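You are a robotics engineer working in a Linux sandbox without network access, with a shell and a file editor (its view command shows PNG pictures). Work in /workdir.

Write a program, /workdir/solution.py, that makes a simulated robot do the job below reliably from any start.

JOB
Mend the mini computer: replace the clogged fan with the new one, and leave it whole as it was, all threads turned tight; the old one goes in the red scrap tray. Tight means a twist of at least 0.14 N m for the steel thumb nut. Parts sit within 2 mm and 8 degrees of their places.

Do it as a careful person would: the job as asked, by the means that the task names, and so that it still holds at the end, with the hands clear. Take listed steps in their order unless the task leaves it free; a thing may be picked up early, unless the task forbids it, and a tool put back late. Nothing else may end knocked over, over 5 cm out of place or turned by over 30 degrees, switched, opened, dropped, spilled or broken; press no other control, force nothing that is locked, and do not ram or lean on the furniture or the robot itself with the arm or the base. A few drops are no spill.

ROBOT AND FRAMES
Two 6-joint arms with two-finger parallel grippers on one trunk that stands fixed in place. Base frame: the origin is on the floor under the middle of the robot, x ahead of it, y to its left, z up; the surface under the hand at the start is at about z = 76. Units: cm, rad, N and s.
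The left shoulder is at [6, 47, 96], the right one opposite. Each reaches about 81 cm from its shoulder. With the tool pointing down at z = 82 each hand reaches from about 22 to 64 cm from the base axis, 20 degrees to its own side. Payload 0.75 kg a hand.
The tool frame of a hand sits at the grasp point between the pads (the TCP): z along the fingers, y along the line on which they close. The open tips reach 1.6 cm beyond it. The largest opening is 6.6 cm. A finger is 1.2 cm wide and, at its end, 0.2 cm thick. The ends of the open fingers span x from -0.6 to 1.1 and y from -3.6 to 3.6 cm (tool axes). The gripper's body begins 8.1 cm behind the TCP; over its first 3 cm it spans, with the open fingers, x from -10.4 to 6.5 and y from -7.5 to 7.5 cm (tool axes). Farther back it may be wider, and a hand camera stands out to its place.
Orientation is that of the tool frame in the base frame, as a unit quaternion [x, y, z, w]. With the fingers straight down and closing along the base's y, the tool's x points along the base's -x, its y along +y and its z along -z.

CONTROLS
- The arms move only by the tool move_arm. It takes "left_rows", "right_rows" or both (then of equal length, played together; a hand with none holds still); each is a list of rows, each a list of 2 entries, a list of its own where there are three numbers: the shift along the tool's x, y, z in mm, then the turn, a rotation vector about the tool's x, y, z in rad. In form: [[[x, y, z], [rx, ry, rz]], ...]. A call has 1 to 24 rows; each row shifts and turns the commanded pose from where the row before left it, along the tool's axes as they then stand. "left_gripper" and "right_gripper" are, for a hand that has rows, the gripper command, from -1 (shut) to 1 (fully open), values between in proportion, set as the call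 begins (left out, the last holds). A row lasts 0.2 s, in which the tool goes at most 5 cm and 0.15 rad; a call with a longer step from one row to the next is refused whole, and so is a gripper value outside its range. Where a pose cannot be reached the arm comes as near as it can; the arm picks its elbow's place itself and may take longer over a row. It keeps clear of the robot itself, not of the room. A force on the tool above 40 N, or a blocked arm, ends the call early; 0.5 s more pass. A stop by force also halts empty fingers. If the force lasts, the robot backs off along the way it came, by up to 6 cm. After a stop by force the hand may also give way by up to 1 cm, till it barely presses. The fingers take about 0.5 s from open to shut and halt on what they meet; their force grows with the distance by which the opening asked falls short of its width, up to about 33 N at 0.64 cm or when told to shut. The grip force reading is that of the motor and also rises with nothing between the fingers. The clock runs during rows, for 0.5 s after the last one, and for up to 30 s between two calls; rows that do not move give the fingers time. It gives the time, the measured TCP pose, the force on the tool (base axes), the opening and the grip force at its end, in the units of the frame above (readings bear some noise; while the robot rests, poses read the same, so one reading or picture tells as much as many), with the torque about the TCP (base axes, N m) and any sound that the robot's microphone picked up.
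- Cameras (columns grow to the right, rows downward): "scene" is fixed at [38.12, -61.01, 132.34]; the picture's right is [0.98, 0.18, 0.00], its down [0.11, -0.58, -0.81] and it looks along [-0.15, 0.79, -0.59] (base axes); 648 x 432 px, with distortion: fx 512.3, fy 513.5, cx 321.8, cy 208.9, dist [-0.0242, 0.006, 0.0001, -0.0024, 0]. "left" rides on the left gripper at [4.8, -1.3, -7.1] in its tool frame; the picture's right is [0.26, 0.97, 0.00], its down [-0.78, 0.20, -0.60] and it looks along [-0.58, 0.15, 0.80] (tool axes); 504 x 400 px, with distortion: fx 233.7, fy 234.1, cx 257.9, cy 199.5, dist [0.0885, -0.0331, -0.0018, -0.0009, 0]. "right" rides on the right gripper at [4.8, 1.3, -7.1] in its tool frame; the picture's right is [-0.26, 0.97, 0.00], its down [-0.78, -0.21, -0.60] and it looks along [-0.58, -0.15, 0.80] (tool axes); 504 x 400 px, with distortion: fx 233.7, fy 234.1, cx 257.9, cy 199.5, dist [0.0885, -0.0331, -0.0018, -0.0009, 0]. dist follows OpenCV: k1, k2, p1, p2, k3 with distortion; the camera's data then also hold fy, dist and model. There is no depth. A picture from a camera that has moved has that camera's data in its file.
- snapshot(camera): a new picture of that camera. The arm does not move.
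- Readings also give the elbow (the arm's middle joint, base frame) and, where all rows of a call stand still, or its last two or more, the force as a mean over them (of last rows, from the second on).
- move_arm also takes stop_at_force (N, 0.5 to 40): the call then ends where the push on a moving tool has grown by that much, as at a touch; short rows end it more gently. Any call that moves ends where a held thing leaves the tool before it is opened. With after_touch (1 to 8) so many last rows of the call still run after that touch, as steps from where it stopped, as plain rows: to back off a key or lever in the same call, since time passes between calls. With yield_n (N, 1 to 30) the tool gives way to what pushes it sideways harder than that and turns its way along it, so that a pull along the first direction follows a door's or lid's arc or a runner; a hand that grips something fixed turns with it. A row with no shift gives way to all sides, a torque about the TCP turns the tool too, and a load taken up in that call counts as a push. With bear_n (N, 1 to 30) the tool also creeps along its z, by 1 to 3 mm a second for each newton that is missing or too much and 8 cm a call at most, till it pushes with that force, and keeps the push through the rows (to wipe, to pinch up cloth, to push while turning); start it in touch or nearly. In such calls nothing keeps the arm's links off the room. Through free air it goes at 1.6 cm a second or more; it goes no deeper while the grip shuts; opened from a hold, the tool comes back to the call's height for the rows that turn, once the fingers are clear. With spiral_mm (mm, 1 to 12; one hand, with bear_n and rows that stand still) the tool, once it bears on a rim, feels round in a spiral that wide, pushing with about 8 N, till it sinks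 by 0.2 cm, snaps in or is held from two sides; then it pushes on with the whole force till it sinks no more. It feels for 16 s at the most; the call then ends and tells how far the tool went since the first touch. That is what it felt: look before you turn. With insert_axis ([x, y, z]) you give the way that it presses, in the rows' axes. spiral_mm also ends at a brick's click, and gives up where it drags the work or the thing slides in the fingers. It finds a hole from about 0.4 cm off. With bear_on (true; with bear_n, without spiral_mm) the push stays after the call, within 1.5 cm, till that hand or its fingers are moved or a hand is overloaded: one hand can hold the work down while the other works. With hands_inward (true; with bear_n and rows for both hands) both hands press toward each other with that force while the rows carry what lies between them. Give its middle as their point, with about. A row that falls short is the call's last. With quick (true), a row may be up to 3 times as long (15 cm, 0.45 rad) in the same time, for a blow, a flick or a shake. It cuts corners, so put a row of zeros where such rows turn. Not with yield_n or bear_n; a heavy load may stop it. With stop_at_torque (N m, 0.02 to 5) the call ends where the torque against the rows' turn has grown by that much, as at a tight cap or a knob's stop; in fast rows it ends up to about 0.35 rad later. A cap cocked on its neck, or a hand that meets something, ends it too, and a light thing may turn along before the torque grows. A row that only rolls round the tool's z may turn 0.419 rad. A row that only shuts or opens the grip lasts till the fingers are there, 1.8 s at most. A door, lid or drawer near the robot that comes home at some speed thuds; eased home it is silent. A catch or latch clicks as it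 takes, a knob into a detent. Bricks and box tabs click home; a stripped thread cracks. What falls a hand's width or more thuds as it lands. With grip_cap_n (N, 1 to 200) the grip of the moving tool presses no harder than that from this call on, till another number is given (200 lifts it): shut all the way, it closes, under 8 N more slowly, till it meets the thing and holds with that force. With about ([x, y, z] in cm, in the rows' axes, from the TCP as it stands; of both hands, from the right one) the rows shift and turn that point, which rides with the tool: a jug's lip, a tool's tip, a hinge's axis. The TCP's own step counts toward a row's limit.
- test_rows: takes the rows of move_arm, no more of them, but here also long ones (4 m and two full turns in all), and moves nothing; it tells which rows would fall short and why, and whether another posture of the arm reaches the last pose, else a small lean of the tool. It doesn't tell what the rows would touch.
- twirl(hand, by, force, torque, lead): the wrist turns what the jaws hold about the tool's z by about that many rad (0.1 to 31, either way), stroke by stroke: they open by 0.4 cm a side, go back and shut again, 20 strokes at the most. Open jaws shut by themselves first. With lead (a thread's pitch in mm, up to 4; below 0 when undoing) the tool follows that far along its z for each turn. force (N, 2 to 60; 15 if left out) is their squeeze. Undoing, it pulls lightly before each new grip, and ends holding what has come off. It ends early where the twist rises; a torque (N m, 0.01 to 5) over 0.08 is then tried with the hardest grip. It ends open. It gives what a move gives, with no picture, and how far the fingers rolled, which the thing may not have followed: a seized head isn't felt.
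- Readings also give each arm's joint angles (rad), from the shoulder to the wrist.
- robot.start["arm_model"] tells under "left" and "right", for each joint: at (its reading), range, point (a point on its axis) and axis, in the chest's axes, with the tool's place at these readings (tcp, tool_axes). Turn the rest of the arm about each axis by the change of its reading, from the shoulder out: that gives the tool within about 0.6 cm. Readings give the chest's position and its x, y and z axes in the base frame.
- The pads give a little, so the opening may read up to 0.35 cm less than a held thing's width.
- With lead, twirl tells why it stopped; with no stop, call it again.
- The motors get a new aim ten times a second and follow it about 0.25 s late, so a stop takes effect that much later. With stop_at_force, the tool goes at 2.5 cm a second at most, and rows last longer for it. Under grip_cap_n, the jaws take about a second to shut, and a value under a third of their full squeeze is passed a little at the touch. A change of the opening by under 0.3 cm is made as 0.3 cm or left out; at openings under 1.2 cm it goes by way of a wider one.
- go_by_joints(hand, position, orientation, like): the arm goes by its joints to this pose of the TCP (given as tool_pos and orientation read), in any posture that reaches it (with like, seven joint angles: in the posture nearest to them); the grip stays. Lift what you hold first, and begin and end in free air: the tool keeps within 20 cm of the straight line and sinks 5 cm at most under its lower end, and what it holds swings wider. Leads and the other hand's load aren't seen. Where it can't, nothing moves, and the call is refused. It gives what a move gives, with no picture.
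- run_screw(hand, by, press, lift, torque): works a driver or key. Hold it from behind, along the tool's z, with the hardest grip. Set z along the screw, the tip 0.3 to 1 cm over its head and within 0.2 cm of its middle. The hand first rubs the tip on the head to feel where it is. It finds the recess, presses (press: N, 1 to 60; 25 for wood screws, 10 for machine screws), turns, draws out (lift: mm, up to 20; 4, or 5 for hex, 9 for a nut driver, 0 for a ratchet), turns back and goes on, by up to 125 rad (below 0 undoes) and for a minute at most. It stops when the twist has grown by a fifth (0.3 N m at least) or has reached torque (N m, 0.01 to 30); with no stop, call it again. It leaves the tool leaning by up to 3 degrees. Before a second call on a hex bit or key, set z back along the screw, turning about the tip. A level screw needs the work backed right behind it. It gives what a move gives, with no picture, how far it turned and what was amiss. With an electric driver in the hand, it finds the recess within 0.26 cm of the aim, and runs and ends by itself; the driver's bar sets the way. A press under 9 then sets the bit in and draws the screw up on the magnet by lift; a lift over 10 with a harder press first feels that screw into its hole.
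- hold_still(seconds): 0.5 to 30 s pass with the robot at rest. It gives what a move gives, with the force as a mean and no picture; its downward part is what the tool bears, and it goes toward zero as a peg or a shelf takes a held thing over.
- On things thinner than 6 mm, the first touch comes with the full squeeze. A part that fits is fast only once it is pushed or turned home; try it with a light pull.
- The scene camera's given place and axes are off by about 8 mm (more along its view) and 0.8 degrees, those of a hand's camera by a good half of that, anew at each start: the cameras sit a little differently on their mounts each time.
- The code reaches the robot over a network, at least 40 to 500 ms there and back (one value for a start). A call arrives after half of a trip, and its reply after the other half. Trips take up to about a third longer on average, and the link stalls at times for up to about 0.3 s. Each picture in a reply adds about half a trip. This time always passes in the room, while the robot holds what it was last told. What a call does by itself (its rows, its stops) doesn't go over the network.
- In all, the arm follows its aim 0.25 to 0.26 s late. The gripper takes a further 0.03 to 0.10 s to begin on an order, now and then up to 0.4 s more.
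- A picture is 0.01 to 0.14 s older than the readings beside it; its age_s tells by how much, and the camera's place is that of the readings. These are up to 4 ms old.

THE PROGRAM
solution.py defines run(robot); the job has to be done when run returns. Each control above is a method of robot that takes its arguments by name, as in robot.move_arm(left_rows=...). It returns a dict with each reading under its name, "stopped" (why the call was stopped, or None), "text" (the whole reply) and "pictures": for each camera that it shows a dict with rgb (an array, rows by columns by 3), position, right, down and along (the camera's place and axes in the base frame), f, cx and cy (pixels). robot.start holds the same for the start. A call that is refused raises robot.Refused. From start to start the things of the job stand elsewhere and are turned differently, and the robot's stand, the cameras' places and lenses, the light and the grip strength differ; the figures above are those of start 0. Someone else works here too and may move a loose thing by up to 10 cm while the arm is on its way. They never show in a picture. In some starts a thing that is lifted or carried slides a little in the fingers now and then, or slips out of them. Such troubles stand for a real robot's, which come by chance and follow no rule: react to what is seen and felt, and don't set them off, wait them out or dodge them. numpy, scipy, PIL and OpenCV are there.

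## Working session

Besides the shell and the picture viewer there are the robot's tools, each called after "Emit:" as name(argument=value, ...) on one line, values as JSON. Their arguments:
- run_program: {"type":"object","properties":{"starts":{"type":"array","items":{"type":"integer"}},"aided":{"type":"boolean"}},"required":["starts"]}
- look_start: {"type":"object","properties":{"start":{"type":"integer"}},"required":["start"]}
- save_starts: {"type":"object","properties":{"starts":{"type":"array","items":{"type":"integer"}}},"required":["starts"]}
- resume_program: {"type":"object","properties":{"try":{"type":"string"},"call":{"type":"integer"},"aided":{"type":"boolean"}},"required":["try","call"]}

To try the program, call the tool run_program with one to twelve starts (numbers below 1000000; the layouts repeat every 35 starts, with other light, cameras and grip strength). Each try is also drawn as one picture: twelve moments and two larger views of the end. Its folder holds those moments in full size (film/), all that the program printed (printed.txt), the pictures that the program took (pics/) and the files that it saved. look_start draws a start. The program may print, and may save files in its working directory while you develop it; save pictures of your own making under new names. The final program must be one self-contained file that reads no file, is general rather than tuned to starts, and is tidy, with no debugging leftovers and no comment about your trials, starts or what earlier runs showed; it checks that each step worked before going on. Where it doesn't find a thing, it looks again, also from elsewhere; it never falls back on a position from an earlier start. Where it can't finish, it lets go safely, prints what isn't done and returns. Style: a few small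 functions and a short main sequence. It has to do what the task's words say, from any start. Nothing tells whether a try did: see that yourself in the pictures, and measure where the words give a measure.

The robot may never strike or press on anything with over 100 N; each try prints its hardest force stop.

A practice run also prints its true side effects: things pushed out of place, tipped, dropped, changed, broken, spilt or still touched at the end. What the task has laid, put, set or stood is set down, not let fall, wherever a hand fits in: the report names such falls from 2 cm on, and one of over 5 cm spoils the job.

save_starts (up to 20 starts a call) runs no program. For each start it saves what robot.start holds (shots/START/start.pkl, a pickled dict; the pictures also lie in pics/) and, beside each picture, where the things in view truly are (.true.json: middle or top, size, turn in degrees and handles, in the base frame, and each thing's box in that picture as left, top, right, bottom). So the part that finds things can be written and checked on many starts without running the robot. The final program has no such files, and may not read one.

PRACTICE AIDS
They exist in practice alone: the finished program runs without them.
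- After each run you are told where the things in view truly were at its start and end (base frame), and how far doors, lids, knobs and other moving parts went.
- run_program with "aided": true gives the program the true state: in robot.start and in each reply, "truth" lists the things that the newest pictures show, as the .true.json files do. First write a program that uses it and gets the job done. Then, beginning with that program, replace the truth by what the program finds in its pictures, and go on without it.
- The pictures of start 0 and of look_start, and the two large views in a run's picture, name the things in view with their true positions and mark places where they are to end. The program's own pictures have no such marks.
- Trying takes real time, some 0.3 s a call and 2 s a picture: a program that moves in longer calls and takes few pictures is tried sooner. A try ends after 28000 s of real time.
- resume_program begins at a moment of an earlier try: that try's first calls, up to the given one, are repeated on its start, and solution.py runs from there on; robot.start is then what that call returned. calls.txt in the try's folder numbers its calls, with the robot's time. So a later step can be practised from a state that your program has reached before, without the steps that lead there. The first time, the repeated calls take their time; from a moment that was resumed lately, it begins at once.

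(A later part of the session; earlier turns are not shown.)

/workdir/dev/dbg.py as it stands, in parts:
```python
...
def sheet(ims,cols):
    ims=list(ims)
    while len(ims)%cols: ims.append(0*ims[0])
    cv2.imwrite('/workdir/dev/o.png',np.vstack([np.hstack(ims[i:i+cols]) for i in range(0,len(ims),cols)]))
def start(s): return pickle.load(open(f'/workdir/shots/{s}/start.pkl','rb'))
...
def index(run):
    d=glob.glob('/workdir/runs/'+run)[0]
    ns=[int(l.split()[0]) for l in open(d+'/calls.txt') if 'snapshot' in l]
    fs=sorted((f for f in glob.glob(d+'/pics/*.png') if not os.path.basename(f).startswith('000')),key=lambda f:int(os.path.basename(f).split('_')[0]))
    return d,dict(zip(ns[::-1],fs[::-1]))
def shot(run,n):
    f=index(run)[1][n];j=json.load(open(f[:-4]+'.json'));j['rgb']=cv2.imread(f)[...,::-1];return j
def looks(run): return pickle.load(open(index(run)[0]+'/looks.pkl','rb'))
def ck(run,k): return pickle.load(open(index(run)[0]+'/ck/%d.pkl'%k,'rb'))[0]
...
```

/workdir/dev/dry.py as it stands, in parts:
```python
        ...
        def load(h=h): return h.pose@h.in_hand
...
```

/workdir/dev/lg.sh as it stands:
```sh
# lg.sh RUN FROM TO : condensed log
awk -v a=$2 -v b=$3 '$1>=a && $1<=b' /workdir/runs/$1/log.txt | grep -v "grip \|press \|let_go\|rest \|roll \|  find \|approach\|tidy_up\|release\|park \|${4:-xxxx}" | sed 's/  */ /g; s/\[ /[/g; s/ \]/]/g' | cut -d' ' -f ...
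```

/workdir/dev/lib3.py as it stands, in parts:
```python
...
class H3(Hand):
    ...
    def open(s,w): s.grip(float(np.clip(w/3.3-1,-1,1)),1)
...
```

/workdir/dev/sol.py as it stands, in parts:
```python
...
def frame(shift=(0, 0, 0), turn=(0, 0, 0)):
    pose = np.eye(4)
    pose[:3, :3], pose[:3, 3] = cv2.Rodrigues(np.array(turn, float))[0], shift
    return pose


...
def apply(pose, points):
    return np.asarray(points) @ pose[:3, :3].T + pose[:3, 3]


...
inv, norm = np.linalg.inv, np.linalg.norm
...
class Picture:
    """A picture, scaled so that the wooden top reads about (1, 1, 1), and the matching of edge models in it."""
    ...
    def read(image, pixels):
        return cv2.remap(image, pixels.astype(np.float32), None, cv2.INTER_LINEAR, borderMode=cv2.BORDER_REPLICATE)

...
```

View /workdir/dev/o.png

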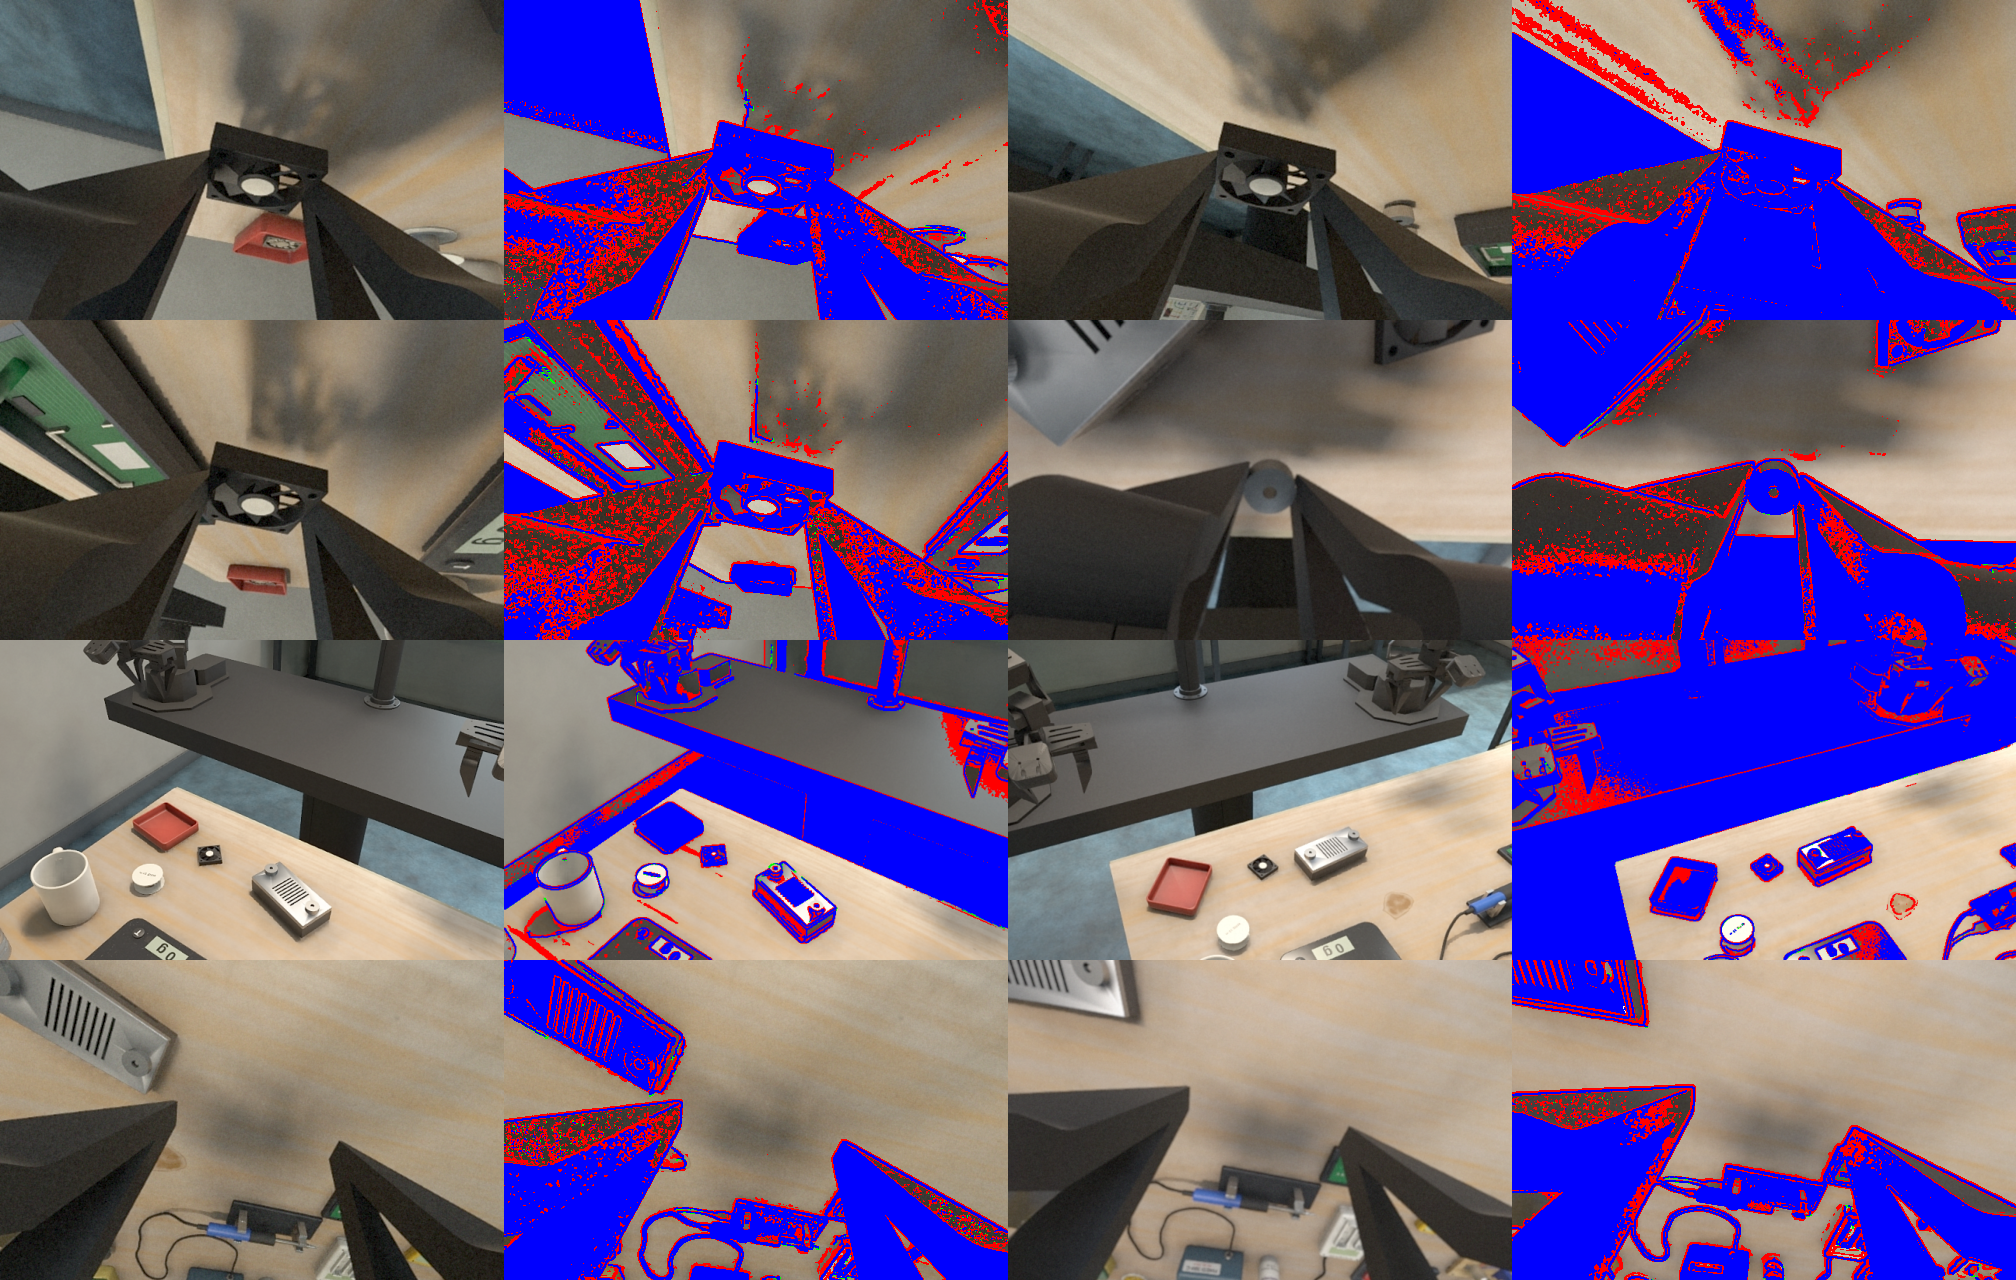

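```bash
cd /workdir/dev; cat > t21.py <<'EOF'
from dbg import *
def plain_old(p):
    red, _, blue = p.image.transpose(2, 0, 1)
    level = p.image.mean(2) + .01
    step = cv2.morphologyEx(np.log(level), cv2.MORPH_GRADIENT, np.ones((3, 3)))
    wooden = (blue < 1.12 * level) & (red < 1.2 * level) | (p.shot["rgb"][..., 0] > 245)
    return wooden&(level>.22)&(step<.14)
def plain_new(p):
    level = p.image.mean(2)
    red, _, blue = (cv2.blur(p.image, (3, 3)).transpose(2, 0, 1) - level) / (level + .1) * (p.shot["rgb"][..., 0] < 245)
    step = cv2.morphologyEx(np.log(level + .4), cv2.MORPH_GRADIENT, np.ones((3, 3)))
    odd = np.max([step / .1, blue / .11, red / .2, 4 - level / .07], 0) * (1 - p.hidden)
    parts = cv2.connectedComponents(np.uint8(odd > 1))[1]
    return ~np.isin(parts, parts[odd > 2])
ims=[]
for a in sys.argv[1:]:
    run,n=a.split(':');n=min(index(run)[1],key=lambda k:abs(k-int(n)));p=Picture(shot(run,n))
    if p.hidden.shape[0]==400: p.hidden|=cv2.dilate(cv2.morphologyEx(np.uint8(p.image.mean(2)<.2),cv2.MORPH_OPEN,np.ones((9,9))),np.ones((17,17)))
    o,w=plain_old(p),plain_new(p);im=(255*(p.shot['rgb'][...,::-1]/255)**.7).astype(np.uint8);m=im.copy()
    m[~o&w]=(0,0,255);m[o&~w]=(0,255,0);m[~o&~w]=(255,0,0);m[p.hidden>0]=0
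    ims+=[cv2.resize(x,(504,400))[:320] if x.shape[0]==400 else cv2.resize(x,(504,320),interpolation=cv2.INTER_AREA) for x in (m,)]
sheet(ims,4)
EOF
python t21.py 052_start27:404 052_start27:411 052_start27:428 052_start32:155 052_start27:1 052_start32:1 052_start27:45 052_start32:44 052_start0:1 052_start16:1 052_start25:1 052_start28:1 052_start18:344 052_start30:30 052_start31:60 052_start34:36
```

```text
(no output)
```

View /workdir/dev/o.png

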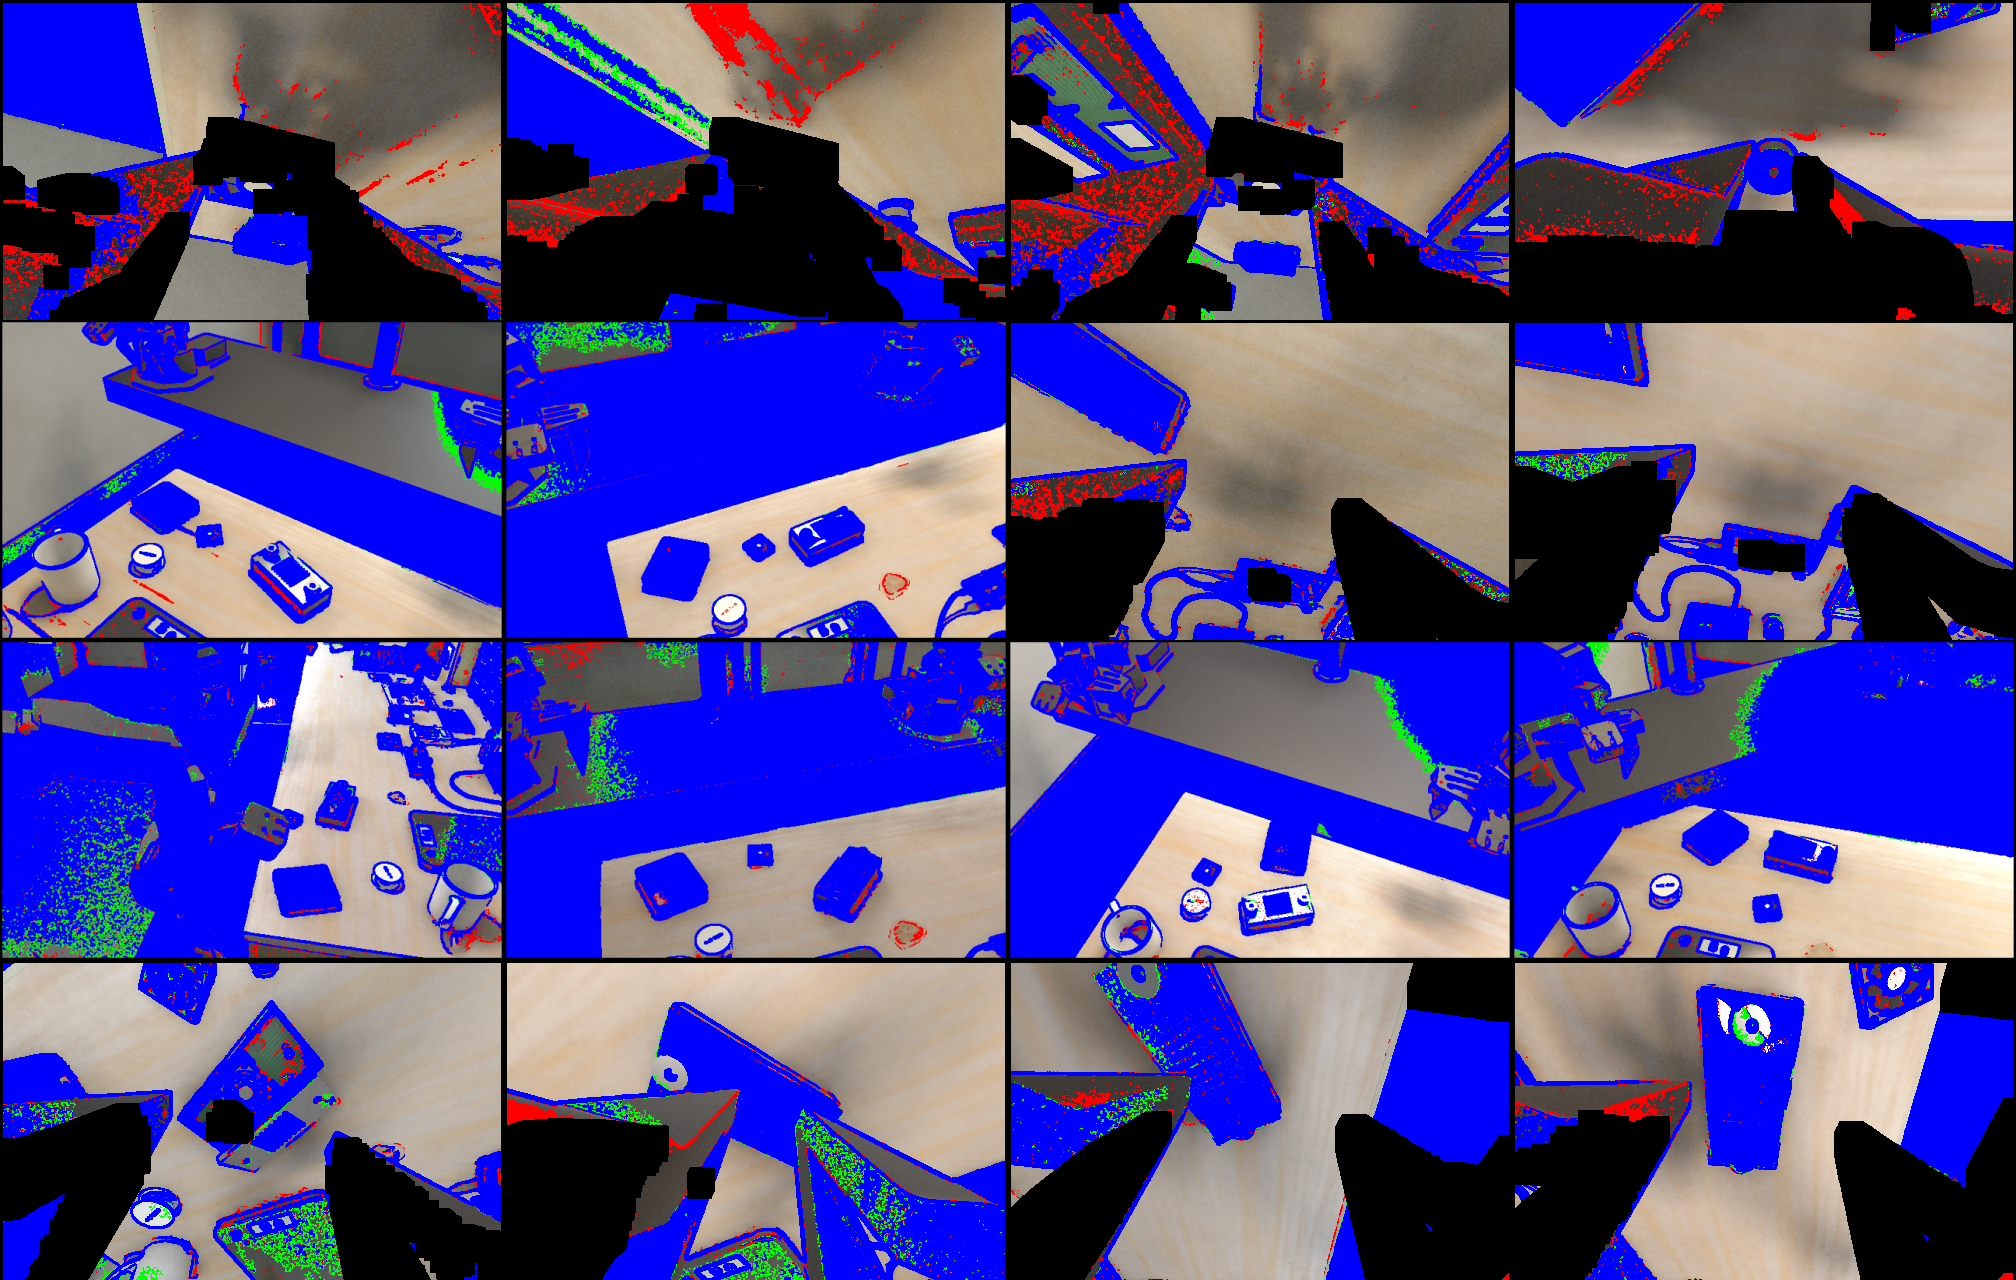

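```bash
cd /workdir/dev; sh lg.sh 052_start32 846 912 xxxx 150 | head -70; echo; sh lg.sh 052_start32 40 75 xxxx 150
```

```text
846 === STEP 9 put_case_back
846 shift_case 
846 take left case [0.38 0. 2.8]
850 look left case True s 0.91 n 239 [36.04 7.13 -0.7] err [-0.16 -0.27 0.] 0.7 tilt 0 tool [0.5 0.18 10.86]
852 look left case True s 0.88 n 240 [36.13 7.21 -0.7] err [-0.07 -0.19 0.] 0.7 tilt 0 tool [0.31 -0.07 6.94]
854 look left case True s 0.88 n 217 [36.14 7.13 -0.71] err [-0.06 -0.27 0.] 0.3 tilt 0 tool [0.2 0.06 2.7]
856 look left case True s 0.86 n 218 [36.15 7.12 -0.71] err [-0.05 -0.28 0.] 0.4 tilt 0 tool [0.46 -0.02 2.75]
857 set_down left [45.49 7.41 -1.45]
858 load left case s 0.87 n 198 [0.48 0.01 2.77] at [36.15 7.11 76.02] tilt 0.2 err [-0.05 -0.29 0.02] 0.3 tilt 0
870 look left case True s 0.91 n 238 [45.46 7.55 -1.44] err [-0.04 -0.25 0.] 0.3 tilt 0 tool [0.6 0.04 10.15]
870 PRINT put case back: the case is not back in its place
870 shift_case 
870 take left case [-0.38 0. 2.8]
874 look left case True s 0.89 n 240 [45.49 7.45 -1.44] err [-0.01 -0.35 0.] 0.6 tilt 0 tool [-0.34 0.14 11.26]
876 look left case True s 0.88 n 239 [45.62 7.33 -1.44] err [0.12 -0.47 0.] 0.7 tilt 0 tool [-0.36 0.02 6.69]
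878 look left case True s 0.84 n 217 [45.62 7.3 -1.44] err [0.12 -0.5 0.] 0.8 tilt 0 tool [-0.43 -0.04 2.91]
879 set_down left [45.49 7.41 -1.45]
880 load left case s 0.87 n 200 [0.4 -0. 2.94] at [45.57 7.42 76.01] tilt 0.3 err [0.07 -0.38 0.01] 0.7 tilt 0
886 look left case True s 0.91 n 240 [45.42 7.42 -1.44] err [0.02 -0.48 0.] 1.2 tilt 0 tool [-0.38 0.19 10.43]
886 PRINT put case back: the case is not back in its place
886 shift_case 
886 take left case [-0.38 0. 2.8]
890 hold {'seconds': 0.5}
891 look left case True s 0.91 n 240 [45.44 7.37 -1.45] err [0.04 -0.53 -0.] 1.2 tilt 0 tool [-0.41 0.19 11.13]
893 look left case True s 0.88 n 238 [45.45 7.37 -1.44] err [0.05 -0.53 -0.] 1.3 tilt 0 tool [-0.43 -0.19 6.73]
895 look left case True s 0.89 n 238 [45.47 7.34 -1.44] err [0.07 -0.56 0.] 1.2 tilt 0 tool [-0.5 0.13 6.63]
897 look left case True s 0.87 n 217 [45.43 7.4 -1.45] err [0.03 -0.5 0.] 1.2 tilt 0 tool [-0.1 -0.21 3.04]
899 look left case True s 0.85 n 216 [45.39 7.41 -1.44] err [-0.01 -0.49 0.] 1.2 tilt 0 tool [-0.23 -0.11 2.72]
901 look left case True s 0.86 n 216 [45.4 7.38 -1.45] err [0. -0.52 -0.] 1.2 tilt 0 tool [-0.36 -0.03 2.69]
902 set_down left [45.49 7.41 -1.45]
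903 load left case s 0.87 n 198 [0.39 -0. 2.68] at [45.31 7.41 76.01] tilt 0.2 err [0.01 -0.49 0.01] 0.2 tilt 0
909 look left case True s 0.91 n 240 [45.52 7.39 -1.44] err [0.12 -0.51 0.] 1.2 tilt 0 tool [-0.41 0.13 10.18]
909 PRINT put case back: the case is not back in its place
909 shift_case 
909 take left case [-0.38 0. 2.8]
912 look left case True s 0.91 n 240 [45.57 7.26 -1.44] err [0.17 -0.64 -0.] 1.3 tilt 0 tool [-0.52 0.05 11.17]

41 look left case True s 0.83 n 290 [40.49 7.41 -1.45] err [0.19 -0.29 -0.] 1.1 tilt 0 tool [-1.1 1.07 12.19]
47 === STEP 1 take_off_nut
47 bring_case_near 
50 look left case True s 0.91 n 192 [40.27 7.47 -1.45] err [-0.03 -0.23 -0.] 1.0 tilt 0 tool [4.76 0.46 10.93]
52 look left case True s 0.83 n 192 [40.21 7.54 -1.45] err [-0.09 -0.16 -0.] 0.9 tilt 0 tool [5.08 0.09 6.88]
56 turn_nut nut 5.6 7 0.05
61 look left case True s 0.69 n 242 [40.19 7.52 -1.44] err [-0.11 -0.18 0.] 1.4 tilt 0 tool [4.9 0.04 5.16]
65 turn_nut nut 5.6 7 0.05
70 look left case True s 0.71 n 213 [39.79 7.37 -1.38] err [-0.11 -0.13 -0.] 1.9 tilt 0 tool [4.98 0.14 5.51]
74 turn_nut nut 5.6 7 0.05
```

```bash
cd /workdir/dev; python - <<'EOF'
from dbg import *
L=looks('052_start25');last=None
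for n,text,shot_,cam,T,truth in L:
    t=[x for x in truth if x['name']=='red scrap tray' and 'centre' in x]
    if t and t[0]['centre']!=last: last=t[0]['centre'];print(n,text,last,t[0]['yaw'])
EOF
grep -c hold /workdir/runs/052_start31/log.txt; sed -n 60,80p /workdir/runs/052_start31/calls.txt | cut -c1-150; sh lg.sh 052_start31 103 125
```

```text
10 tray 0.89 [30.5, 6.9, 77.1] 101.0
334 held lid 0.68 [30.4, 6.9, 77.1] 101.0
447 case 0.74 [29.6, 6.7, 77.1] 102.0
629 case 0.66 [28.6, 6.5, 77.1] 98.0
707 case 0.67 [28.3, 6.6, 77.1] 98.0
725 case 0.69 [28.1, 6.5, 77.1] 97.0
743 case 0.65 [27.9, 6.6, 77.1] 97.0
751 case 0.89 [27.7, 6.6, 77.1] 97.0
769 case 0.90 [27.6, 6.6, 77.1] 97.0
482
60 80.2 s move_arm
61 80.3 s snapshot
62 81.5 s hold_still
63 81.6 s snapshot
64 82.8 s hold_still
65 83.0 s snapshot
66 84.2 s hold_still
67 84.3 s snapshot
68 85.5 s hold_still
69 86.9 s snapshot
70 88.1 s hold_still
71 88.2 s snapshot
72 89.4 s hold_still
73 89.5 s snapshot
74 90.7 s hold_still
75 90.8 s snapshot
76 92.0 s hold_still
77 97.5 s move_arm
78 100.8 s move_arm
79 101.7 s move_arm
80 101.8 s snapshot
103 === STEP 1 take_off_nut
103 bring_case_near 
103 shift_case 
103 take left case [0.38 0. 2.8]
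107 hold {'seconds': 0.5}
109 hold {'seconds': 0.5}
111 hold {'seconds': 0.5}
113 hold {'seconds': 0.5}
113 look left case True s 0.88 n 238 [44.56 7.1 -1.12] err [0.56 -0. -0.] -1.2 tilt 0 tool [0.34 -0.15 10.7]
116 hold {'seconds': 0.5}
118 hold {'seconds': 0.5}
120 hold {'seconds': 0.5}
122 hold {'seconds': 0.5}
122 look left case True s 0.79 n 238 [44.56 7.07 -1.12] err [0.56 -0.03 0.] -1.3 tilt 0 tool [0.28 -0.14 6.15]
124 look left case True s 0.80 n 238 [44.56 7.09 -1.12] err [0.56 -0.01 -0.] -1.2 tilt 0 tool [0.26 -0.05 6.31]
```

```bash
cd /workdir/dev; cat > t22.py <<'EOF'
from dbg import *
for r in sorted(glob.glob('/workdir/runs/%s_start*'%sys.argv[1])):
    run=r.split('/')[-1];L=looks(run)
    marks=[int(m.split(':')[1]) for m in open(r+'/printed.txt').read().split('cpu')[-1].split()[1:]]
    tr=[(n,x['centre'][0],x['centre'][1],x['yaw']) for n,_,_,_,_,t in L for x in t if x['name']=='mini computer case' and 'centre' in x]
    turns=[int(l.split()[0]) for l in open(r+'/log.txt') if 'turn_nut' in l]
    out=[]
    for k in (1,2,7,8):
        if len(marks)<=k+1: break
        ts=[t for t in turns if marks[k]<=t<marks[k+1]]
        if not ts: continue
        a=np.array([t for t in tr if ts[0]<=t[0]<=marks[k+1]])
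        d=a[-1]-a[0];out.append('%5.1f %5.1f %4d (%2d)'%(d[1],d[2],(d[3]+180)%360-180,len(ts)))
    print(run[9:].rjust(3),ck(run,2).worker.side[0],' | '.join(out))
EOF
python t22.py 052; python t22.py 047; sh lg.sh 052_start25 545 600 xxxx 150; awk '$1>=560 && $1<=580' /workdir/runs/052_start25/log.txt | cut -c1-150
```

```text
  0 l   3.3   3.0   49 ( 8) |  -0.9  -0.5   11 ( 8) |  -0.4   0.6   10 ( 8) |  -0.2   0.3    2 ( 8)
 16 l  -0.4  -1.7   19 ( 8) |  -0.8   0.1   -5 ( 8)
 18 l   2.9   3.5   45 ( 9) |  -0.4  -0.3    4 ( 8)
 25 l  -1.4  -1.8   27 ( 8) |  -0.3   0.0   -1 ( 8) |  -1.4   0.5   13 ( 8) |  -0.8  -0.7  -12 ( 8)
 27 l   0.1   0.6    5 ( 8) |  -1.7  -0.5   11 ( 8)
 28 r   0.7  -0.5    1 ( 8) |  -0.5   0.0    1 ( 8) |  -0.3   0.0   -9 ( 8) |  -0.3  -0.7   -6 ( 8)
 29 l  -1.2  -0.8   16 ( 8) |   0.7   1.0   12 ( 8) |  -0.1   0.0   -1 (10) |  -0.6   0.3    4 ( 8)
 30 l   0.1   0.4    7 ( 8) |  -0.6  -0.3    4 ( 8)
 31 l  -0.5  -0.5   11 ( 8) |  -0.2   0.6    6 ( 8) |  -0.5   0.1    3 (10) |  -2.2  -1.2  -27 ( 8)
 32 l  -2.3  -1.7   29 ( 8) |  -0.4   0.4    5 ( 8) |  -0.2   0.2    1 (10) |  -1.0   0.3   -1 (10)
 33 l  -0.2  -0.1    1 ( 8) |   0.1   0.9   13 ( 8) |  -0.1   0.4    2 ( 8) |  -3.2  -1.5  -31 (10)
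 34 l   3.4   2.5   41 ( 8) |  -1.8  -1.9   35 ( 8) |  -0.9   1.0    7 ( 8) |   0.2   0.7   11 ( 8)
546 look left case True s 0.81 n 170 [41.92 8.08 -0.58] err [0.12 0.18 -0.] -2.1 tilt 0 tool [5.03 0.03 6.]
548 look left case True s 0.81 n 149 [41.93 8.12 -0.58] err [0.03 0.12 -0.] -2.0 tilt 2 tool [4.96 0.09 5.56]
550 look left case True s 0.82 n 172 [41.97 8.16 -0.56] err [0.07 0.16 -0.] -2.4 tilt 0 tool [5.06 -0.08 6.49]
552 look left case True s 0.87 n 152 [41.97 8.18 -0.57] err [0.07 0.18 -0.] -2.6 tilt 0 tool [5. 0.12 6.24]
554 look left case True s 0.88 n 149 [41.95 8.19 -0.57] err [0.05 0.19 -0.] -2.6 tilt 0 tool [5.05 0.1 6.14]
559 look left case True s 0.82 n 127 [41.59 7.48 -0.38] err [0.09 0.18 -0.] -1.9 tilt 0 tool [4.96 0.03 5.54]
560 load left nut s 0.88 n 33 [0.21 0. 1.7] at [46. 5.69 79.84] tilt 1.3 err [-0.1 -0.01 0.04] -0.0 tilt 0
561 turn_nut nut -5.6 8 0.05 0.41
566 look left case True s 0.77 n 219 [41.58 7.52 -0.38] err [0.08 0.22 -0.] -2.0 tilt 0 tool [4.99 0.1 5.8]
570 turn_nut nut -5.6 8 0.05 0.41
575 look left case True s 0.75 n 219 [41.65 7.51 -0.36] err [-0.05 0.21 -0.] -2.5 tilt 0 tool [4.87 -0.02 5.69]
579 turn_nut nut -5.6 8 0.05 0.41
584 look left case True s 0.68 n 219 [41.6 7.44 -0.35] err [-0.1 0.24 -0.] -2.3 tilt 0 tool [4.89 0.16 5.49]
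588 turn_nut nut -5.6 8 0.05 0.41
593 look left case True s 0.75 n 236 [41.57 7.56 -0.32] err [-0.03 0.16 0.] -2.6 tilt 0 tool [4.99 -0.1 5.53]
597 turn_nut nut -5.6 8 0.05 0.41
 560  815.0   load left nut s 0.88 n 33 [0.21 0.   1.7 ] at [46.    5.69 79.84] tilt 1.3 err [-0.1  -0.01  0.04] -0.0 tilt 0
 561  817.2   press left 0 F -2.6 z 81.54
 561  817.2 turn_nut  nut -5.6 8 0.05 0.41
 562  818.2   press left 0 F -3.2 z 81.54
 563  819.1   grip left 3.3 3.3
 564  820.1   roll left 0.18 False tw -0.030 F -1.1 q6 0.85 z 81.54
 566  821.5   look left case True s 0.77 n 219 [41.58  7.52 -0.38]  err [ 0.08  0.22 -0.  ] -2.0 tilt 0 tool [4.99 0.1  5.8 ]
 567  823.7   roll left 1.95 False tw -0.060 F -1.0 q6 2.79 z 81.89
 568  824.6   grip left 0 1.89
 569  825.6   press left 8 F 10.3 z 81.89
 570  829.6   roll left -5.6 False tw 0.030 F 1.1 q6 -2.80 z 81.75
 570  829.6 turn_nut  nut -5.6 8 0.05 0.41
 571  830.6   press left 0 F 0.6 z 81.80
 572  831.5   grip left 3.3 3.29
 573  834.1   roll left 3.65 False tw -0.040 F -1.4 q6 0.84 z 81.89
 575  835.5   look left case True s 0.75 n 219 [41.65  7.51 -0.36]  err [-0.05  0.21 -0.  ] -2.5 tilt 0 tool [ 4.87 -0.02  5.69]
 576  837.7   roll left 1.95 False tw 0.010 F -0.4 q6 2.80 z 81.69
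 577  838.6   grip left 0 1.93
 578  839.6   press left 8 F 9.3 z 81.64
 579  846.0   roll left -5.6 False tw 0.040 F 4.5 q6 -2.80 z 81.60
 579  846.0 turn_nut  nut -5.6 8 0.05 0.41
 580  847.0   press left 0 F 0.4 z 81.78Traceback (most recent call last):
  File "/workdir/dev/t22.py", line 14, in <module>
    print(run[9:].rjust(3),ck(run,2).worker.side[0],' | '.join(out))
                           ~~^^^^^^^
  File "/workdir/dev/dbg.py", line 36, in ck
    def ck(run,k): return pickle.load(open(index(run)[0]+'/ck/%d.pkl'%k,'rb'))[0]
                                      ~~~~^^^^^^^^^^^^^^^^^^^^^^^^^^^^^^^^^^^
FileNotFoundError: [Errno 2] No such file or directory: '/workdir/runs/047_start6/ck/2.pkl'
```

```bash
cd /workdir/dev; cat > t23.py <<'EOF'
from dbg import *
import re
for a in sys.argv[1:]:
    run,k=a.split(':');k=int(k);r=index(run)[0];L=looks(run)
    marks=[int(m.split(':')[1]) for m in open(r+'/printed.txt').read().split('cpu')[-1].split()[1:]]
    tr={n:(x['centre'][0],x['centre'][1],x['yaw']) for n,_,_,_,_,t in L for x in t if x['name']=='mini computer case' and 'centre' in x}
    print(a);prev=None;desc=''
    for l in open(r+'/log.txt'):
        w=l.split()
        if not w[0].isdigit(): continue
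        n=int(w[0])
        if not marks[k]<=n<marks[k+1]: continue
        if w[2]=='press' and w[4]!='0': desc='press %s F %s'%(w[4],w[6])
        if w[2]=='roll' and desc and 'roll' not in desc: desc+=' '+' '.join(w[2:3]+w[4:])
        if w[2]=='look' and n in tr:
            if prev is not None and desc: print('  ',n,np.subtract(tr[n],prev),desc,'| tool',off)
            prev=tr[n];desc='';off=l.split('tool')[1].strip()
EOF
python t23.py 052_start0:1 052_start18:1 052_start34:1 052_start34:2 052_start33:8 052_start25:1
```

```text
052_start0:1
   78 [0.3 0.3 5. ] press 7 F 9.3 roll 5.6 False tw -0.050 F 7.5 q6 2.79 z 81.00 | tool [5.07 0.1  5.08]
   89 [0.6 0.1 5. ] press 7 F 6.5 roll 5.6 False tw -0.050 F 8.6 q6 2.79 z 81.16 | tool [4.94 0.02 5.05]
   100 [ 0.7  0.4 10. ] press 7 F 6.2 roll 5.6 False tw -0.020 F 8.4 q6 2.79 z 81.15 | tool [4.89 0.06 5.19]
   113 [ 0.7  0.6 10. ] press 7 F 6.2 roll 5.6 False tw -0.050 F 9.5 q6 2.80 z 81.38 | tool [5.03 0.13 5.24]
   124 [0.3 0.4 6. ] press 7 F 4.4 roll 5.6 False tw -0.040 F 4.4 q6 2.79 z 81.46 | tool [5.01 0.11 5.31]
   135 [0.3 0.4 5. ] press 7 F 8.8 roll 5.6 False tw -0.020 F 7.0 q6 2.80 z 81.58 | tool [5.01 0.05 5.46]
   146 [0.3 0.5 6. ] press 7 F 2.8 roll 5.6 False tw 0.040 F 7.4 q6 2.80 z 81.63 | tool [4.99 0.05 5.56]
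   157 [0.1 0.3 2. ] press 7 F 5.0 roll 5.6 False tw 0.000 F 4.0 q6 2.80 z 81.81 | tool [ 5.01 -0.03  5.67]
052_start18:1
   74 [0.4 0.2 4. ] press 7 F 6.9 roll 5.6 False tw -0.110 F 8.1 q6 2.80 z 81.17 | tool [ 4.89 -0.07  5.17]
   87 [0.3 0.3 7. ] press 7 F 8.2 roll 5.6 False tw -0.070 F 5.0 q6 2.79 z 81.16 | tool [4.89 0.08 5.17]
   98 [0.7 0.5 8. ] press 7 F 1.4 roll 5.6 True tw 0.000 F -0.2 q6 -1.29 z 81.22 | tool [4.95 0.11 5.18]
   111 [0. 0. 1.] press 15 F 12.9 roll 0.4 False tw -0.130 F 11.2 q6 2.79 z 81.52 | tool [ 4.94 -0.14  5.56]
   120 [0.2 0.3 3. ] press 8 F 4.0 roll 5.6 False tw -0.110 F 5.3 q6 2.79 z 81.44 | tool [ 4.87 -0.02  5.52]
   131 [0.4 0.6 6. ] press 8 F 4.3 roll 5.6 False tw -0.050 F 6.2 q6 2.80 z 81.38 | tool [5.01 0.04 5.46]
   142 [0.4 0.4 5. ] press 8 F 8.1 roll 5.6 False tw -0.090 F 6.2 q6 2.79 z 81.44 | tool [ 4.92 -0.02  5.53]
   153 [0.1 0.5 3. ] press 8 F 1.2 roll 5.6 False tw -0.100 F 6.6 q6 2.80 z 81.59 | tool [ 5.05 -0.13  5.55]
   164 [0.4 0.7 8. ] press 8 F 5.1 roll 5.6 False tw -0.090 F 9.4 q6 2.79 z 81.82 | tool [ 4.95 -0.08  5.67]
052_start34:1
   69 [0.  0.1 0. ] press 7 F 3.5 roll 5.6 False tw -0.100 F 5.4 q6 2.80 z 81.11 | tool [4.96 0.   5.04]
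   80 [0.3 0.2 3. ] press 7 F 5.5 roll 5.6 False tw -0.030 F 6.6 q6 2.80 z 81.12 | tool [4.95 0.11 5.05]
   89 [0. 0. 0.] press 7 F 8.7 roll 5.6 False tw -0.070 F 5.1 q6 2.79 z 81.34 | tool [4.83 0.08 5.27]
   98 [0.8 0.2 9. ] press 7 F 1.0 roll 5.6 False tw -0.110 F 9.4 q6 2.80 z 81.40 | tool [4.96 0.16 5.28]
   111 [0.5 0.4 6. ] press 7 F 4.7 roll 5.6 False tw -0.080 F 10.9 q6 2.79 z 81.47 | tool [4.98 0.16 5.43]
   122 [ 0.9  0.5 10. ] press 7 F 2.9 roll 5.6 False tw -0.120 F 11.5 q6 2.79 z 81.49 | tool [4.89 0.07 5.45]
   133 [0.5 0.6 7. ] press 7 F 2.5 roll 5.6 False tw -0.070 F 11.7 q6 2.79 z 81.70 | tool [5.01 0.   5.74]
   144 [0.4 0.5 6. ] press 7 F 4.0 roll 5.6 False tw -0.080 F 8.3 q6 2.80 z 81.74 | tool [ 4.91 -0.01  5.71]
052_start34:2
   184 [-0.3 -0.2  3. ] press 7 F 8.7 roll 5.6 False tw -0.090 F 7.3 q6 2.79 z 81.32 | tool [-4.89  0.06  5.18]
   193 [-0.9 -0.6 13. ] press 7 F 5.6 roll 5.6 False tw -0.050 F 6.6 q6 2.79 z 81.56 | tool [-4.98 -0.19  5.39]
   202 [ 0.  -0.1  2. ] press 7 F 1.5 roll 5.6 False tw 0.010 F 6.6 q6 2.80 z 81.40 | tool [-4.84 -0.01  5.23]
   215 [-0.4 -0.5  7. ] press 7 F 2.4 roll 5.6 False tw -0.010 F 3.4 q6 2.80 z 81.61 | tool [-5.   -0.09  5.43]
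   224 [0. 0. 1.] press 7 F 4.7 roll 5.6 False tw -0.030 F 8.0 q6 2.80 z 81.86 | tool [-4.9   0.06  5.6 ]
   233 [-0.1 -0.3  4. ] press 7 F 3.8 roll 5.6 False tw -0.020 F 4.1 q6 2.80 z 81.68 | tool [-4.98 -0.06  5.68]
   242 [-0.1 -0.2  5. ] press 7 F 3.4 roll 5.6 False tw -0.050 F 5.7 q6 2.80 z 81.85 | tool [-5.07  0.01  5.85]
   251 [0. 0. 0.] press 7 F 6.0 roll 5.6 False tw -0.010 F 6.0 q6 2.80 z 81.84 | tool [-4.94  0.04  5.84]
052_start33:8
   614 [ 0.5  0.8 10. ] press 6 F 1.8 roll 0.25 False tw -0.120 F 4.2 q6 -2.23 z 81.61 | tool [-4.86 -0.19  6.36]
   630 [-0.4 -0.2 -3. ] press 8 F 2.9 roll -5.6 False tw 0.010 F 5.0 q6 -2.80 z 81.76 | tool [-4.86 -0.11  5.84]
   643 [-0.2 -0.2 -3. ] press 8 F 7.5 roll -5.6 False tw 0.060 F 5.5 q6 -2.80 z 81.64 | tool [-4.96 -0.04  5.64]
   652 [-0.4 -0.3 -4. ] press 8 F 5.6 roll -5.6 False tw 0.000 F 2.9 q6 -2.80 z 81.60 | tool [-4.78 -0.04  5.68]
   663 [-0.5 -0.2 -5. ] press 8 F 2.2 roll -5.6 False tw 0.090 F 7.2 q6 -2.79 z 81.40 | tool [-4.89 -0.06  5.43]
   676 [-0.3 -0.1 -4. ] press 8 F 10.0 roll -5.6 False tw 0.050 F 3.7 q6 -2.79 z 81.50 | tool [-4.96 -0.05  5.57]
   687 [-0.7 -0.4 -7. ] press 8 F 6.9 roll -5.6 False tw 0.050 F 6.4 q6 -2.79 z 81.23 | tool [-4.95  0.03  5.31]
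   700 [-0.5 -0.1 -4. ] press 13 F 12.3 roll -5.6 True tw -0.190 F 5.0 q6 -1.98 z 81.25 | tool [-4.78 -0.09  5.37]
   711 [-0.3  0.  -3. ] press 15 F 9.2 roll -0.5 False tw 0.210 F 6.8 q6 -2.79 z 81.07 | tool [-4.95 -0.03  5.1 ]
   722 [0.1 0.  2. ] press 13 F 10.7 roll -5.6 True tw -0.210 F 1.7 q6 2.77 z 81.10 | tool [-4.9  -0.09  5.17]
052_start25:1
   84 [0. 0. 1.] press 7 F 0.7 roll 5.6 False tw -0.070 F 7.1 q6 2.79 z 81.33 | tool [4.86 0.03 5.28]
   93 [-0.4 -0.5  6. ] press 7 F 9.5 roll 5.6 False tw -0.060 F 4.5 q6 2.79 z 81.99 | tool [4.82 0.01 5.5 ]
   104 [-0.1  0.   2. ] press 7 F 0.7 roll 5.6 False tw -0.040 F 4.3 q6 2.80 z 81.29 | tool [4.93 0.08 5.38]
   115 [-0.2 -0.4  4. ] press 7 F 7.7 roll 5.6 False tw -0.070 F 3.1 q6 2.79 z 81.66 | tool [4.9  0.12 5.66]
   124 [0. 0. 0.] press 7 F 1.2 roll 5.6 False tw -0.090 F -0.4 q6 2.79 z 81.45 | tool [ 5.   -0.04  5.72]
   135 [-0.2 -0.3  4. ] press 7 F 10.6 roll 5.6 False tw -0.050 F 3.2 q6 2.79 z 81.73 | tool [4.98 0.11 5.82]
   144 [-0.4 -0.7 10. ] press 7 F 5.8 roll 5.6 False tw -0.050 F 5.5 q6 2.79 z 81.99 | tool [4.86 0.13 5.67]
   155 [-0.1  0.2  1. ] press 7 F 3.6 roll 5.6 False tw -0.010 F 0.8 q6 2.79 z 80.96 | tool [ 4.88 -0.01  5.55]
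```

```bash
cd /workdir/dev; cp -r src src_052; cat src/a_geom.py; python - <<'EOF'
import pickle
s=pickle.load(open('/workdir/shots/3/start.pkl','rb'));print([k for k in s], s['left_tool_pos'],s['left_orientation'],s['pictures']['left']['position'])
EOF
cat dry.py | head -70
```

```text
"""Replace the clogged fan of a mini computer, with two soft arms guided by their hand cameras.

Lengths are in cm, angles in rad. A pose is a 4 x 4 matrix; a place is (x, y, yaw) on the table.
"""
import itertools

import cv2
import numpy as np
from scipy.spatial.transform import Rotation

TABLE = 76.0
PI = np.pi


class Trouble(Exception):
    """A step did not work."""


# ---------------------------------------------------------------- geometry

def frame(shift=(0, 0, 0), turn=(0, 0, 0)):
    pose = np.eye(4)
    pose[:3, :3], pose[:3, 3] = cv2.Rodrigues(np.array(turn, float))[0], shift
    return pose


def from_axes(origin, *axes):
    return frame(origin, Rotation.from_matrix(np.transpose(axes)).as_rotvec())


def turn_of(pose):
    return Rotation.from_matrix(pose[:3, :3]).as_rotvec()


def on_table(place, height=0.0, *lean):
    pose = frame([place[0], place[1], TABLE + height], [0, 0, place[2]])
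    return pose @ frame(turn=[*lean, 0]) if lean else pose


def place_of(pose):
    return np.array([pose[0, 3], pose[1, 3], np.arctan2(pose[1, 0], pose[0, 0])])


def raised(pose, by):
    return frame([0, 0, by]) @ pose


def apply(pose, points):
    return np.asarray(points) @ pose[:3, :3].T + pose[:3, 3]


def between(start, end, share):
    turn = frame(turn=share * turn_of(end @ inv(start))) @ frame(turn=turn_of(start))
    return frame(start[:3, 3] + share * (end[:3, 3] - start[:3, 3])) @ turn


def gap(start, end):
    """Distance and angle between two poses."""
    return np.array([norm(end[:3, 3] - start[:3, 3]), norm(turn_of(inv(start) @ end))])


def wrap(angle, period=2 * PI):
    return (angle + period / 2) % period - period / 2


inv, norm = np.linalg.inv, np.linalg.norm


['stopped', 'text', 't', 'left_tool_pos', 'left_orientation', 'left_ft_force', 'left_wrist_torque', 'left_grip_width', 'left_grip_force', 'left_joint angles', 'left_elbow', 'right_tool_pos', 'right_orientation', 'right_ft_force', 'right_wrist_torque', 'right_grip_width', 'right_grip_force', 'right_joint angles', 'right_elbow', 'chest position', 'chest axes', 'pictures', 'arm_model'] [29.96, 18.86, 110.01] [0.002, 1.0, 0.004, -0.004] [ 25.23  17.6  117.13]
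"""Kinematic dry run of the planner on a layout: perfect arms, perfect sight."""
import sys,traceback
from dbg import *
import sol
def build(s,seed=0,verbose=False):
    rng=np.random.default_rng(s+100*seed)
    def t(n):
        for cam in ('scene','left','right'):
            x=true(s,cam,n)
            if x: return np.r_[x['centre'][:2],np.radians(x['yaw'])]
    D=on_table(t('empty white reel'))@inv(on_table((53.5,-9.5,np.radians(-70))))
    clutter=[]
    for n,pl,size in (('reel',(53.5,-9.5,0),(5,5,2.4)),('mug',(63,-17,0),(7.8,7.8,9.5)),('handle',(60.3,-21.7,1.05),(4,1.5,8)),('scale',(71,3,0),(22,17,2.1)),('iron',(66.1,34.4,0),(6,18,4.9)),('holder',(59.5,46.5,0),(6,8,1.7)),('stain',(58,18,0),(4,5,0)),('bottle',(77,-18,0),(7,7,21))):
        c=Thing(n,None,size,PI);c.place=place_of(D@on_table(pl));clutter.append(c)
    class R:
        start=start(s)
        class Refused(Exception):pass
    b=Bench(R());b.truth=dict(case=t('mini computer case'),tray=t('red scrap tray'));b.truth['new fan']=t('new fan');b.notes=[];b.hits={};b.clutter=clutter
    loc=apply(inv(D),b.top.cells);bare=(loc[...,0]>30.5)&(loc[...,1]>-24.5)
    for c in clutter: bare&=b.top.distance(c)>.5
    b.top.bare=bare
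    def send(h,rows,aim,**o):
        k=o.get(h.side+'_gripper')
        if k is not None: h.opening=(k+1)*3.3 if k>-1 else b.want
        a0=h.angles.copy();h.aim=aim.copy();h.angles=h.wanted.copy();h.heard+='snap';b.calls=getattr(b,'calls',0)+1
        return bool(o.get('stop_at_torque')) and rows[0][1][2]>0 and b.nut.undone<5.7
    def route(h,goal,step=2.5):
        r=Arm.route(h,goal,step)
        for q in r:
            P=h.forward(q);m,rad=h.spheres(P,h.opening)
            pts=apply(P@h.in_hand,h.load.corners()) if h.load else m[:0]
            for c in clutter+b.others():
                if c.size[2]==0: continue
                d=(c.distance(m)-rad)[0 if c in clutter else 4:].min()
                if len(pts) and c in clutter: d=min(d,c.distance(pts).min()-.01)
                if d<0: b.hits[b.step,h.side,c.name]=min(round(d,1),b.hits.get((b.step,h.side,c.name),0))
            o=h.partner;m2,r2=o.spheres(o.pose,o.opening);d=(norm(m[:,None]-m2,axis=2)-rad[:,None]-r2).min()
            if d<-.5: b.hits[b.step,'hands']=min(round(d,1),b.hits.get((b.step,'hands'),0))
            if norm(apply(P,[0,0,-20])[:2])<21: b.hits[b.step,'trunk']=1
        return r
    for h in b.hands:
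        h.send=functools.partial(send,h);h.route=functools.partial(route,h);h.mount_score=1;h.view=lambda *a,**k:None
        h.look=lambda *a,**k:True;h.left_behind=lambda *a:True
        def load(h=h): return h.pose@h.in_hand
        h.check_load=load
    b.top.survey=lambda *a:None;b.scene=lambda:[b.rest(h) for h in b.hands] and None
    def spot(thing,p): thing.lay(b.truth[thing.name]);return True
    b.spot=spot;b.want=1.93
    f=b.close_on
    def close_on(h,th,pose):
        b.want=th.size[1]-.12;f(h,th,pose);b.want=1.93
    b.close_on=close_on
    g=b.set_down
    def set_down(h,place,*a):
        n=h.load.name;g(h,place,*a);b.notes.append('%s:%s(%d,%d)'%(h.side[0],n,*place[:2]))
        if n=='lid' and all(x.place is not None for x in b.nuts): b.notes.append('GAP%.0f'%min(norm(np.linspace(b.case.place[:2],place[:2],9)-x.place[:2],axis=1).min() for x in b.nuts))
    b.set_down=set_down
    rg=sol.regrip
    def wander(end,sign):
        a=sign*rng.uniform(0,.4);P=b.case.pose@frame([-end*2,0,0])@frame(rng.normal(0,.3,3)*[1,1,0],[0,0,a])@frame([end*2,0,0]);b.case.place=np.r_[place_of(P)[:2],b.case.place[2]+a]
    b.wander=wander
    return b
def dry(s,seed=0):
    b=build(s,seed)
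    orig=sol.attempt
    def attempt(bench,step,*a):
        b.step=step.__name__;b.nut=a and a[0];r=orig(bench,step,*a)
        if b.step=='take_off_nut': b.wander(np.sign(a[0].seat[0]),1)
        if b.step=='screw_on_nut': b.wander(np.sign(a[0].seat[0]),-1)
        return r
```

```bash
cd /workdir/dev; python - <<'EOF'
from dbg import *
o=[]
for s in range(35):
    st=start(s)
    for side in ('left','right'):
        P=frame(st[side+'_tool_pos'],Rotation.from_quat(st[side+'_orientation']).as_rotvec())
        o.append(apply(inv(P),st['pictures'][side]['position'])*[1,1 if side=='left' else -1,1])
o=np.array(o);print(o.mean(0),o.std(0),o.min(0),o.max(0))
EOF
```

```text
[ 4.81 -1.27 -7.06] [0.04 0.04 0.05] [ 4.74 -1.35 -7.14] [ 4.97 -1.17 -6.91]
```

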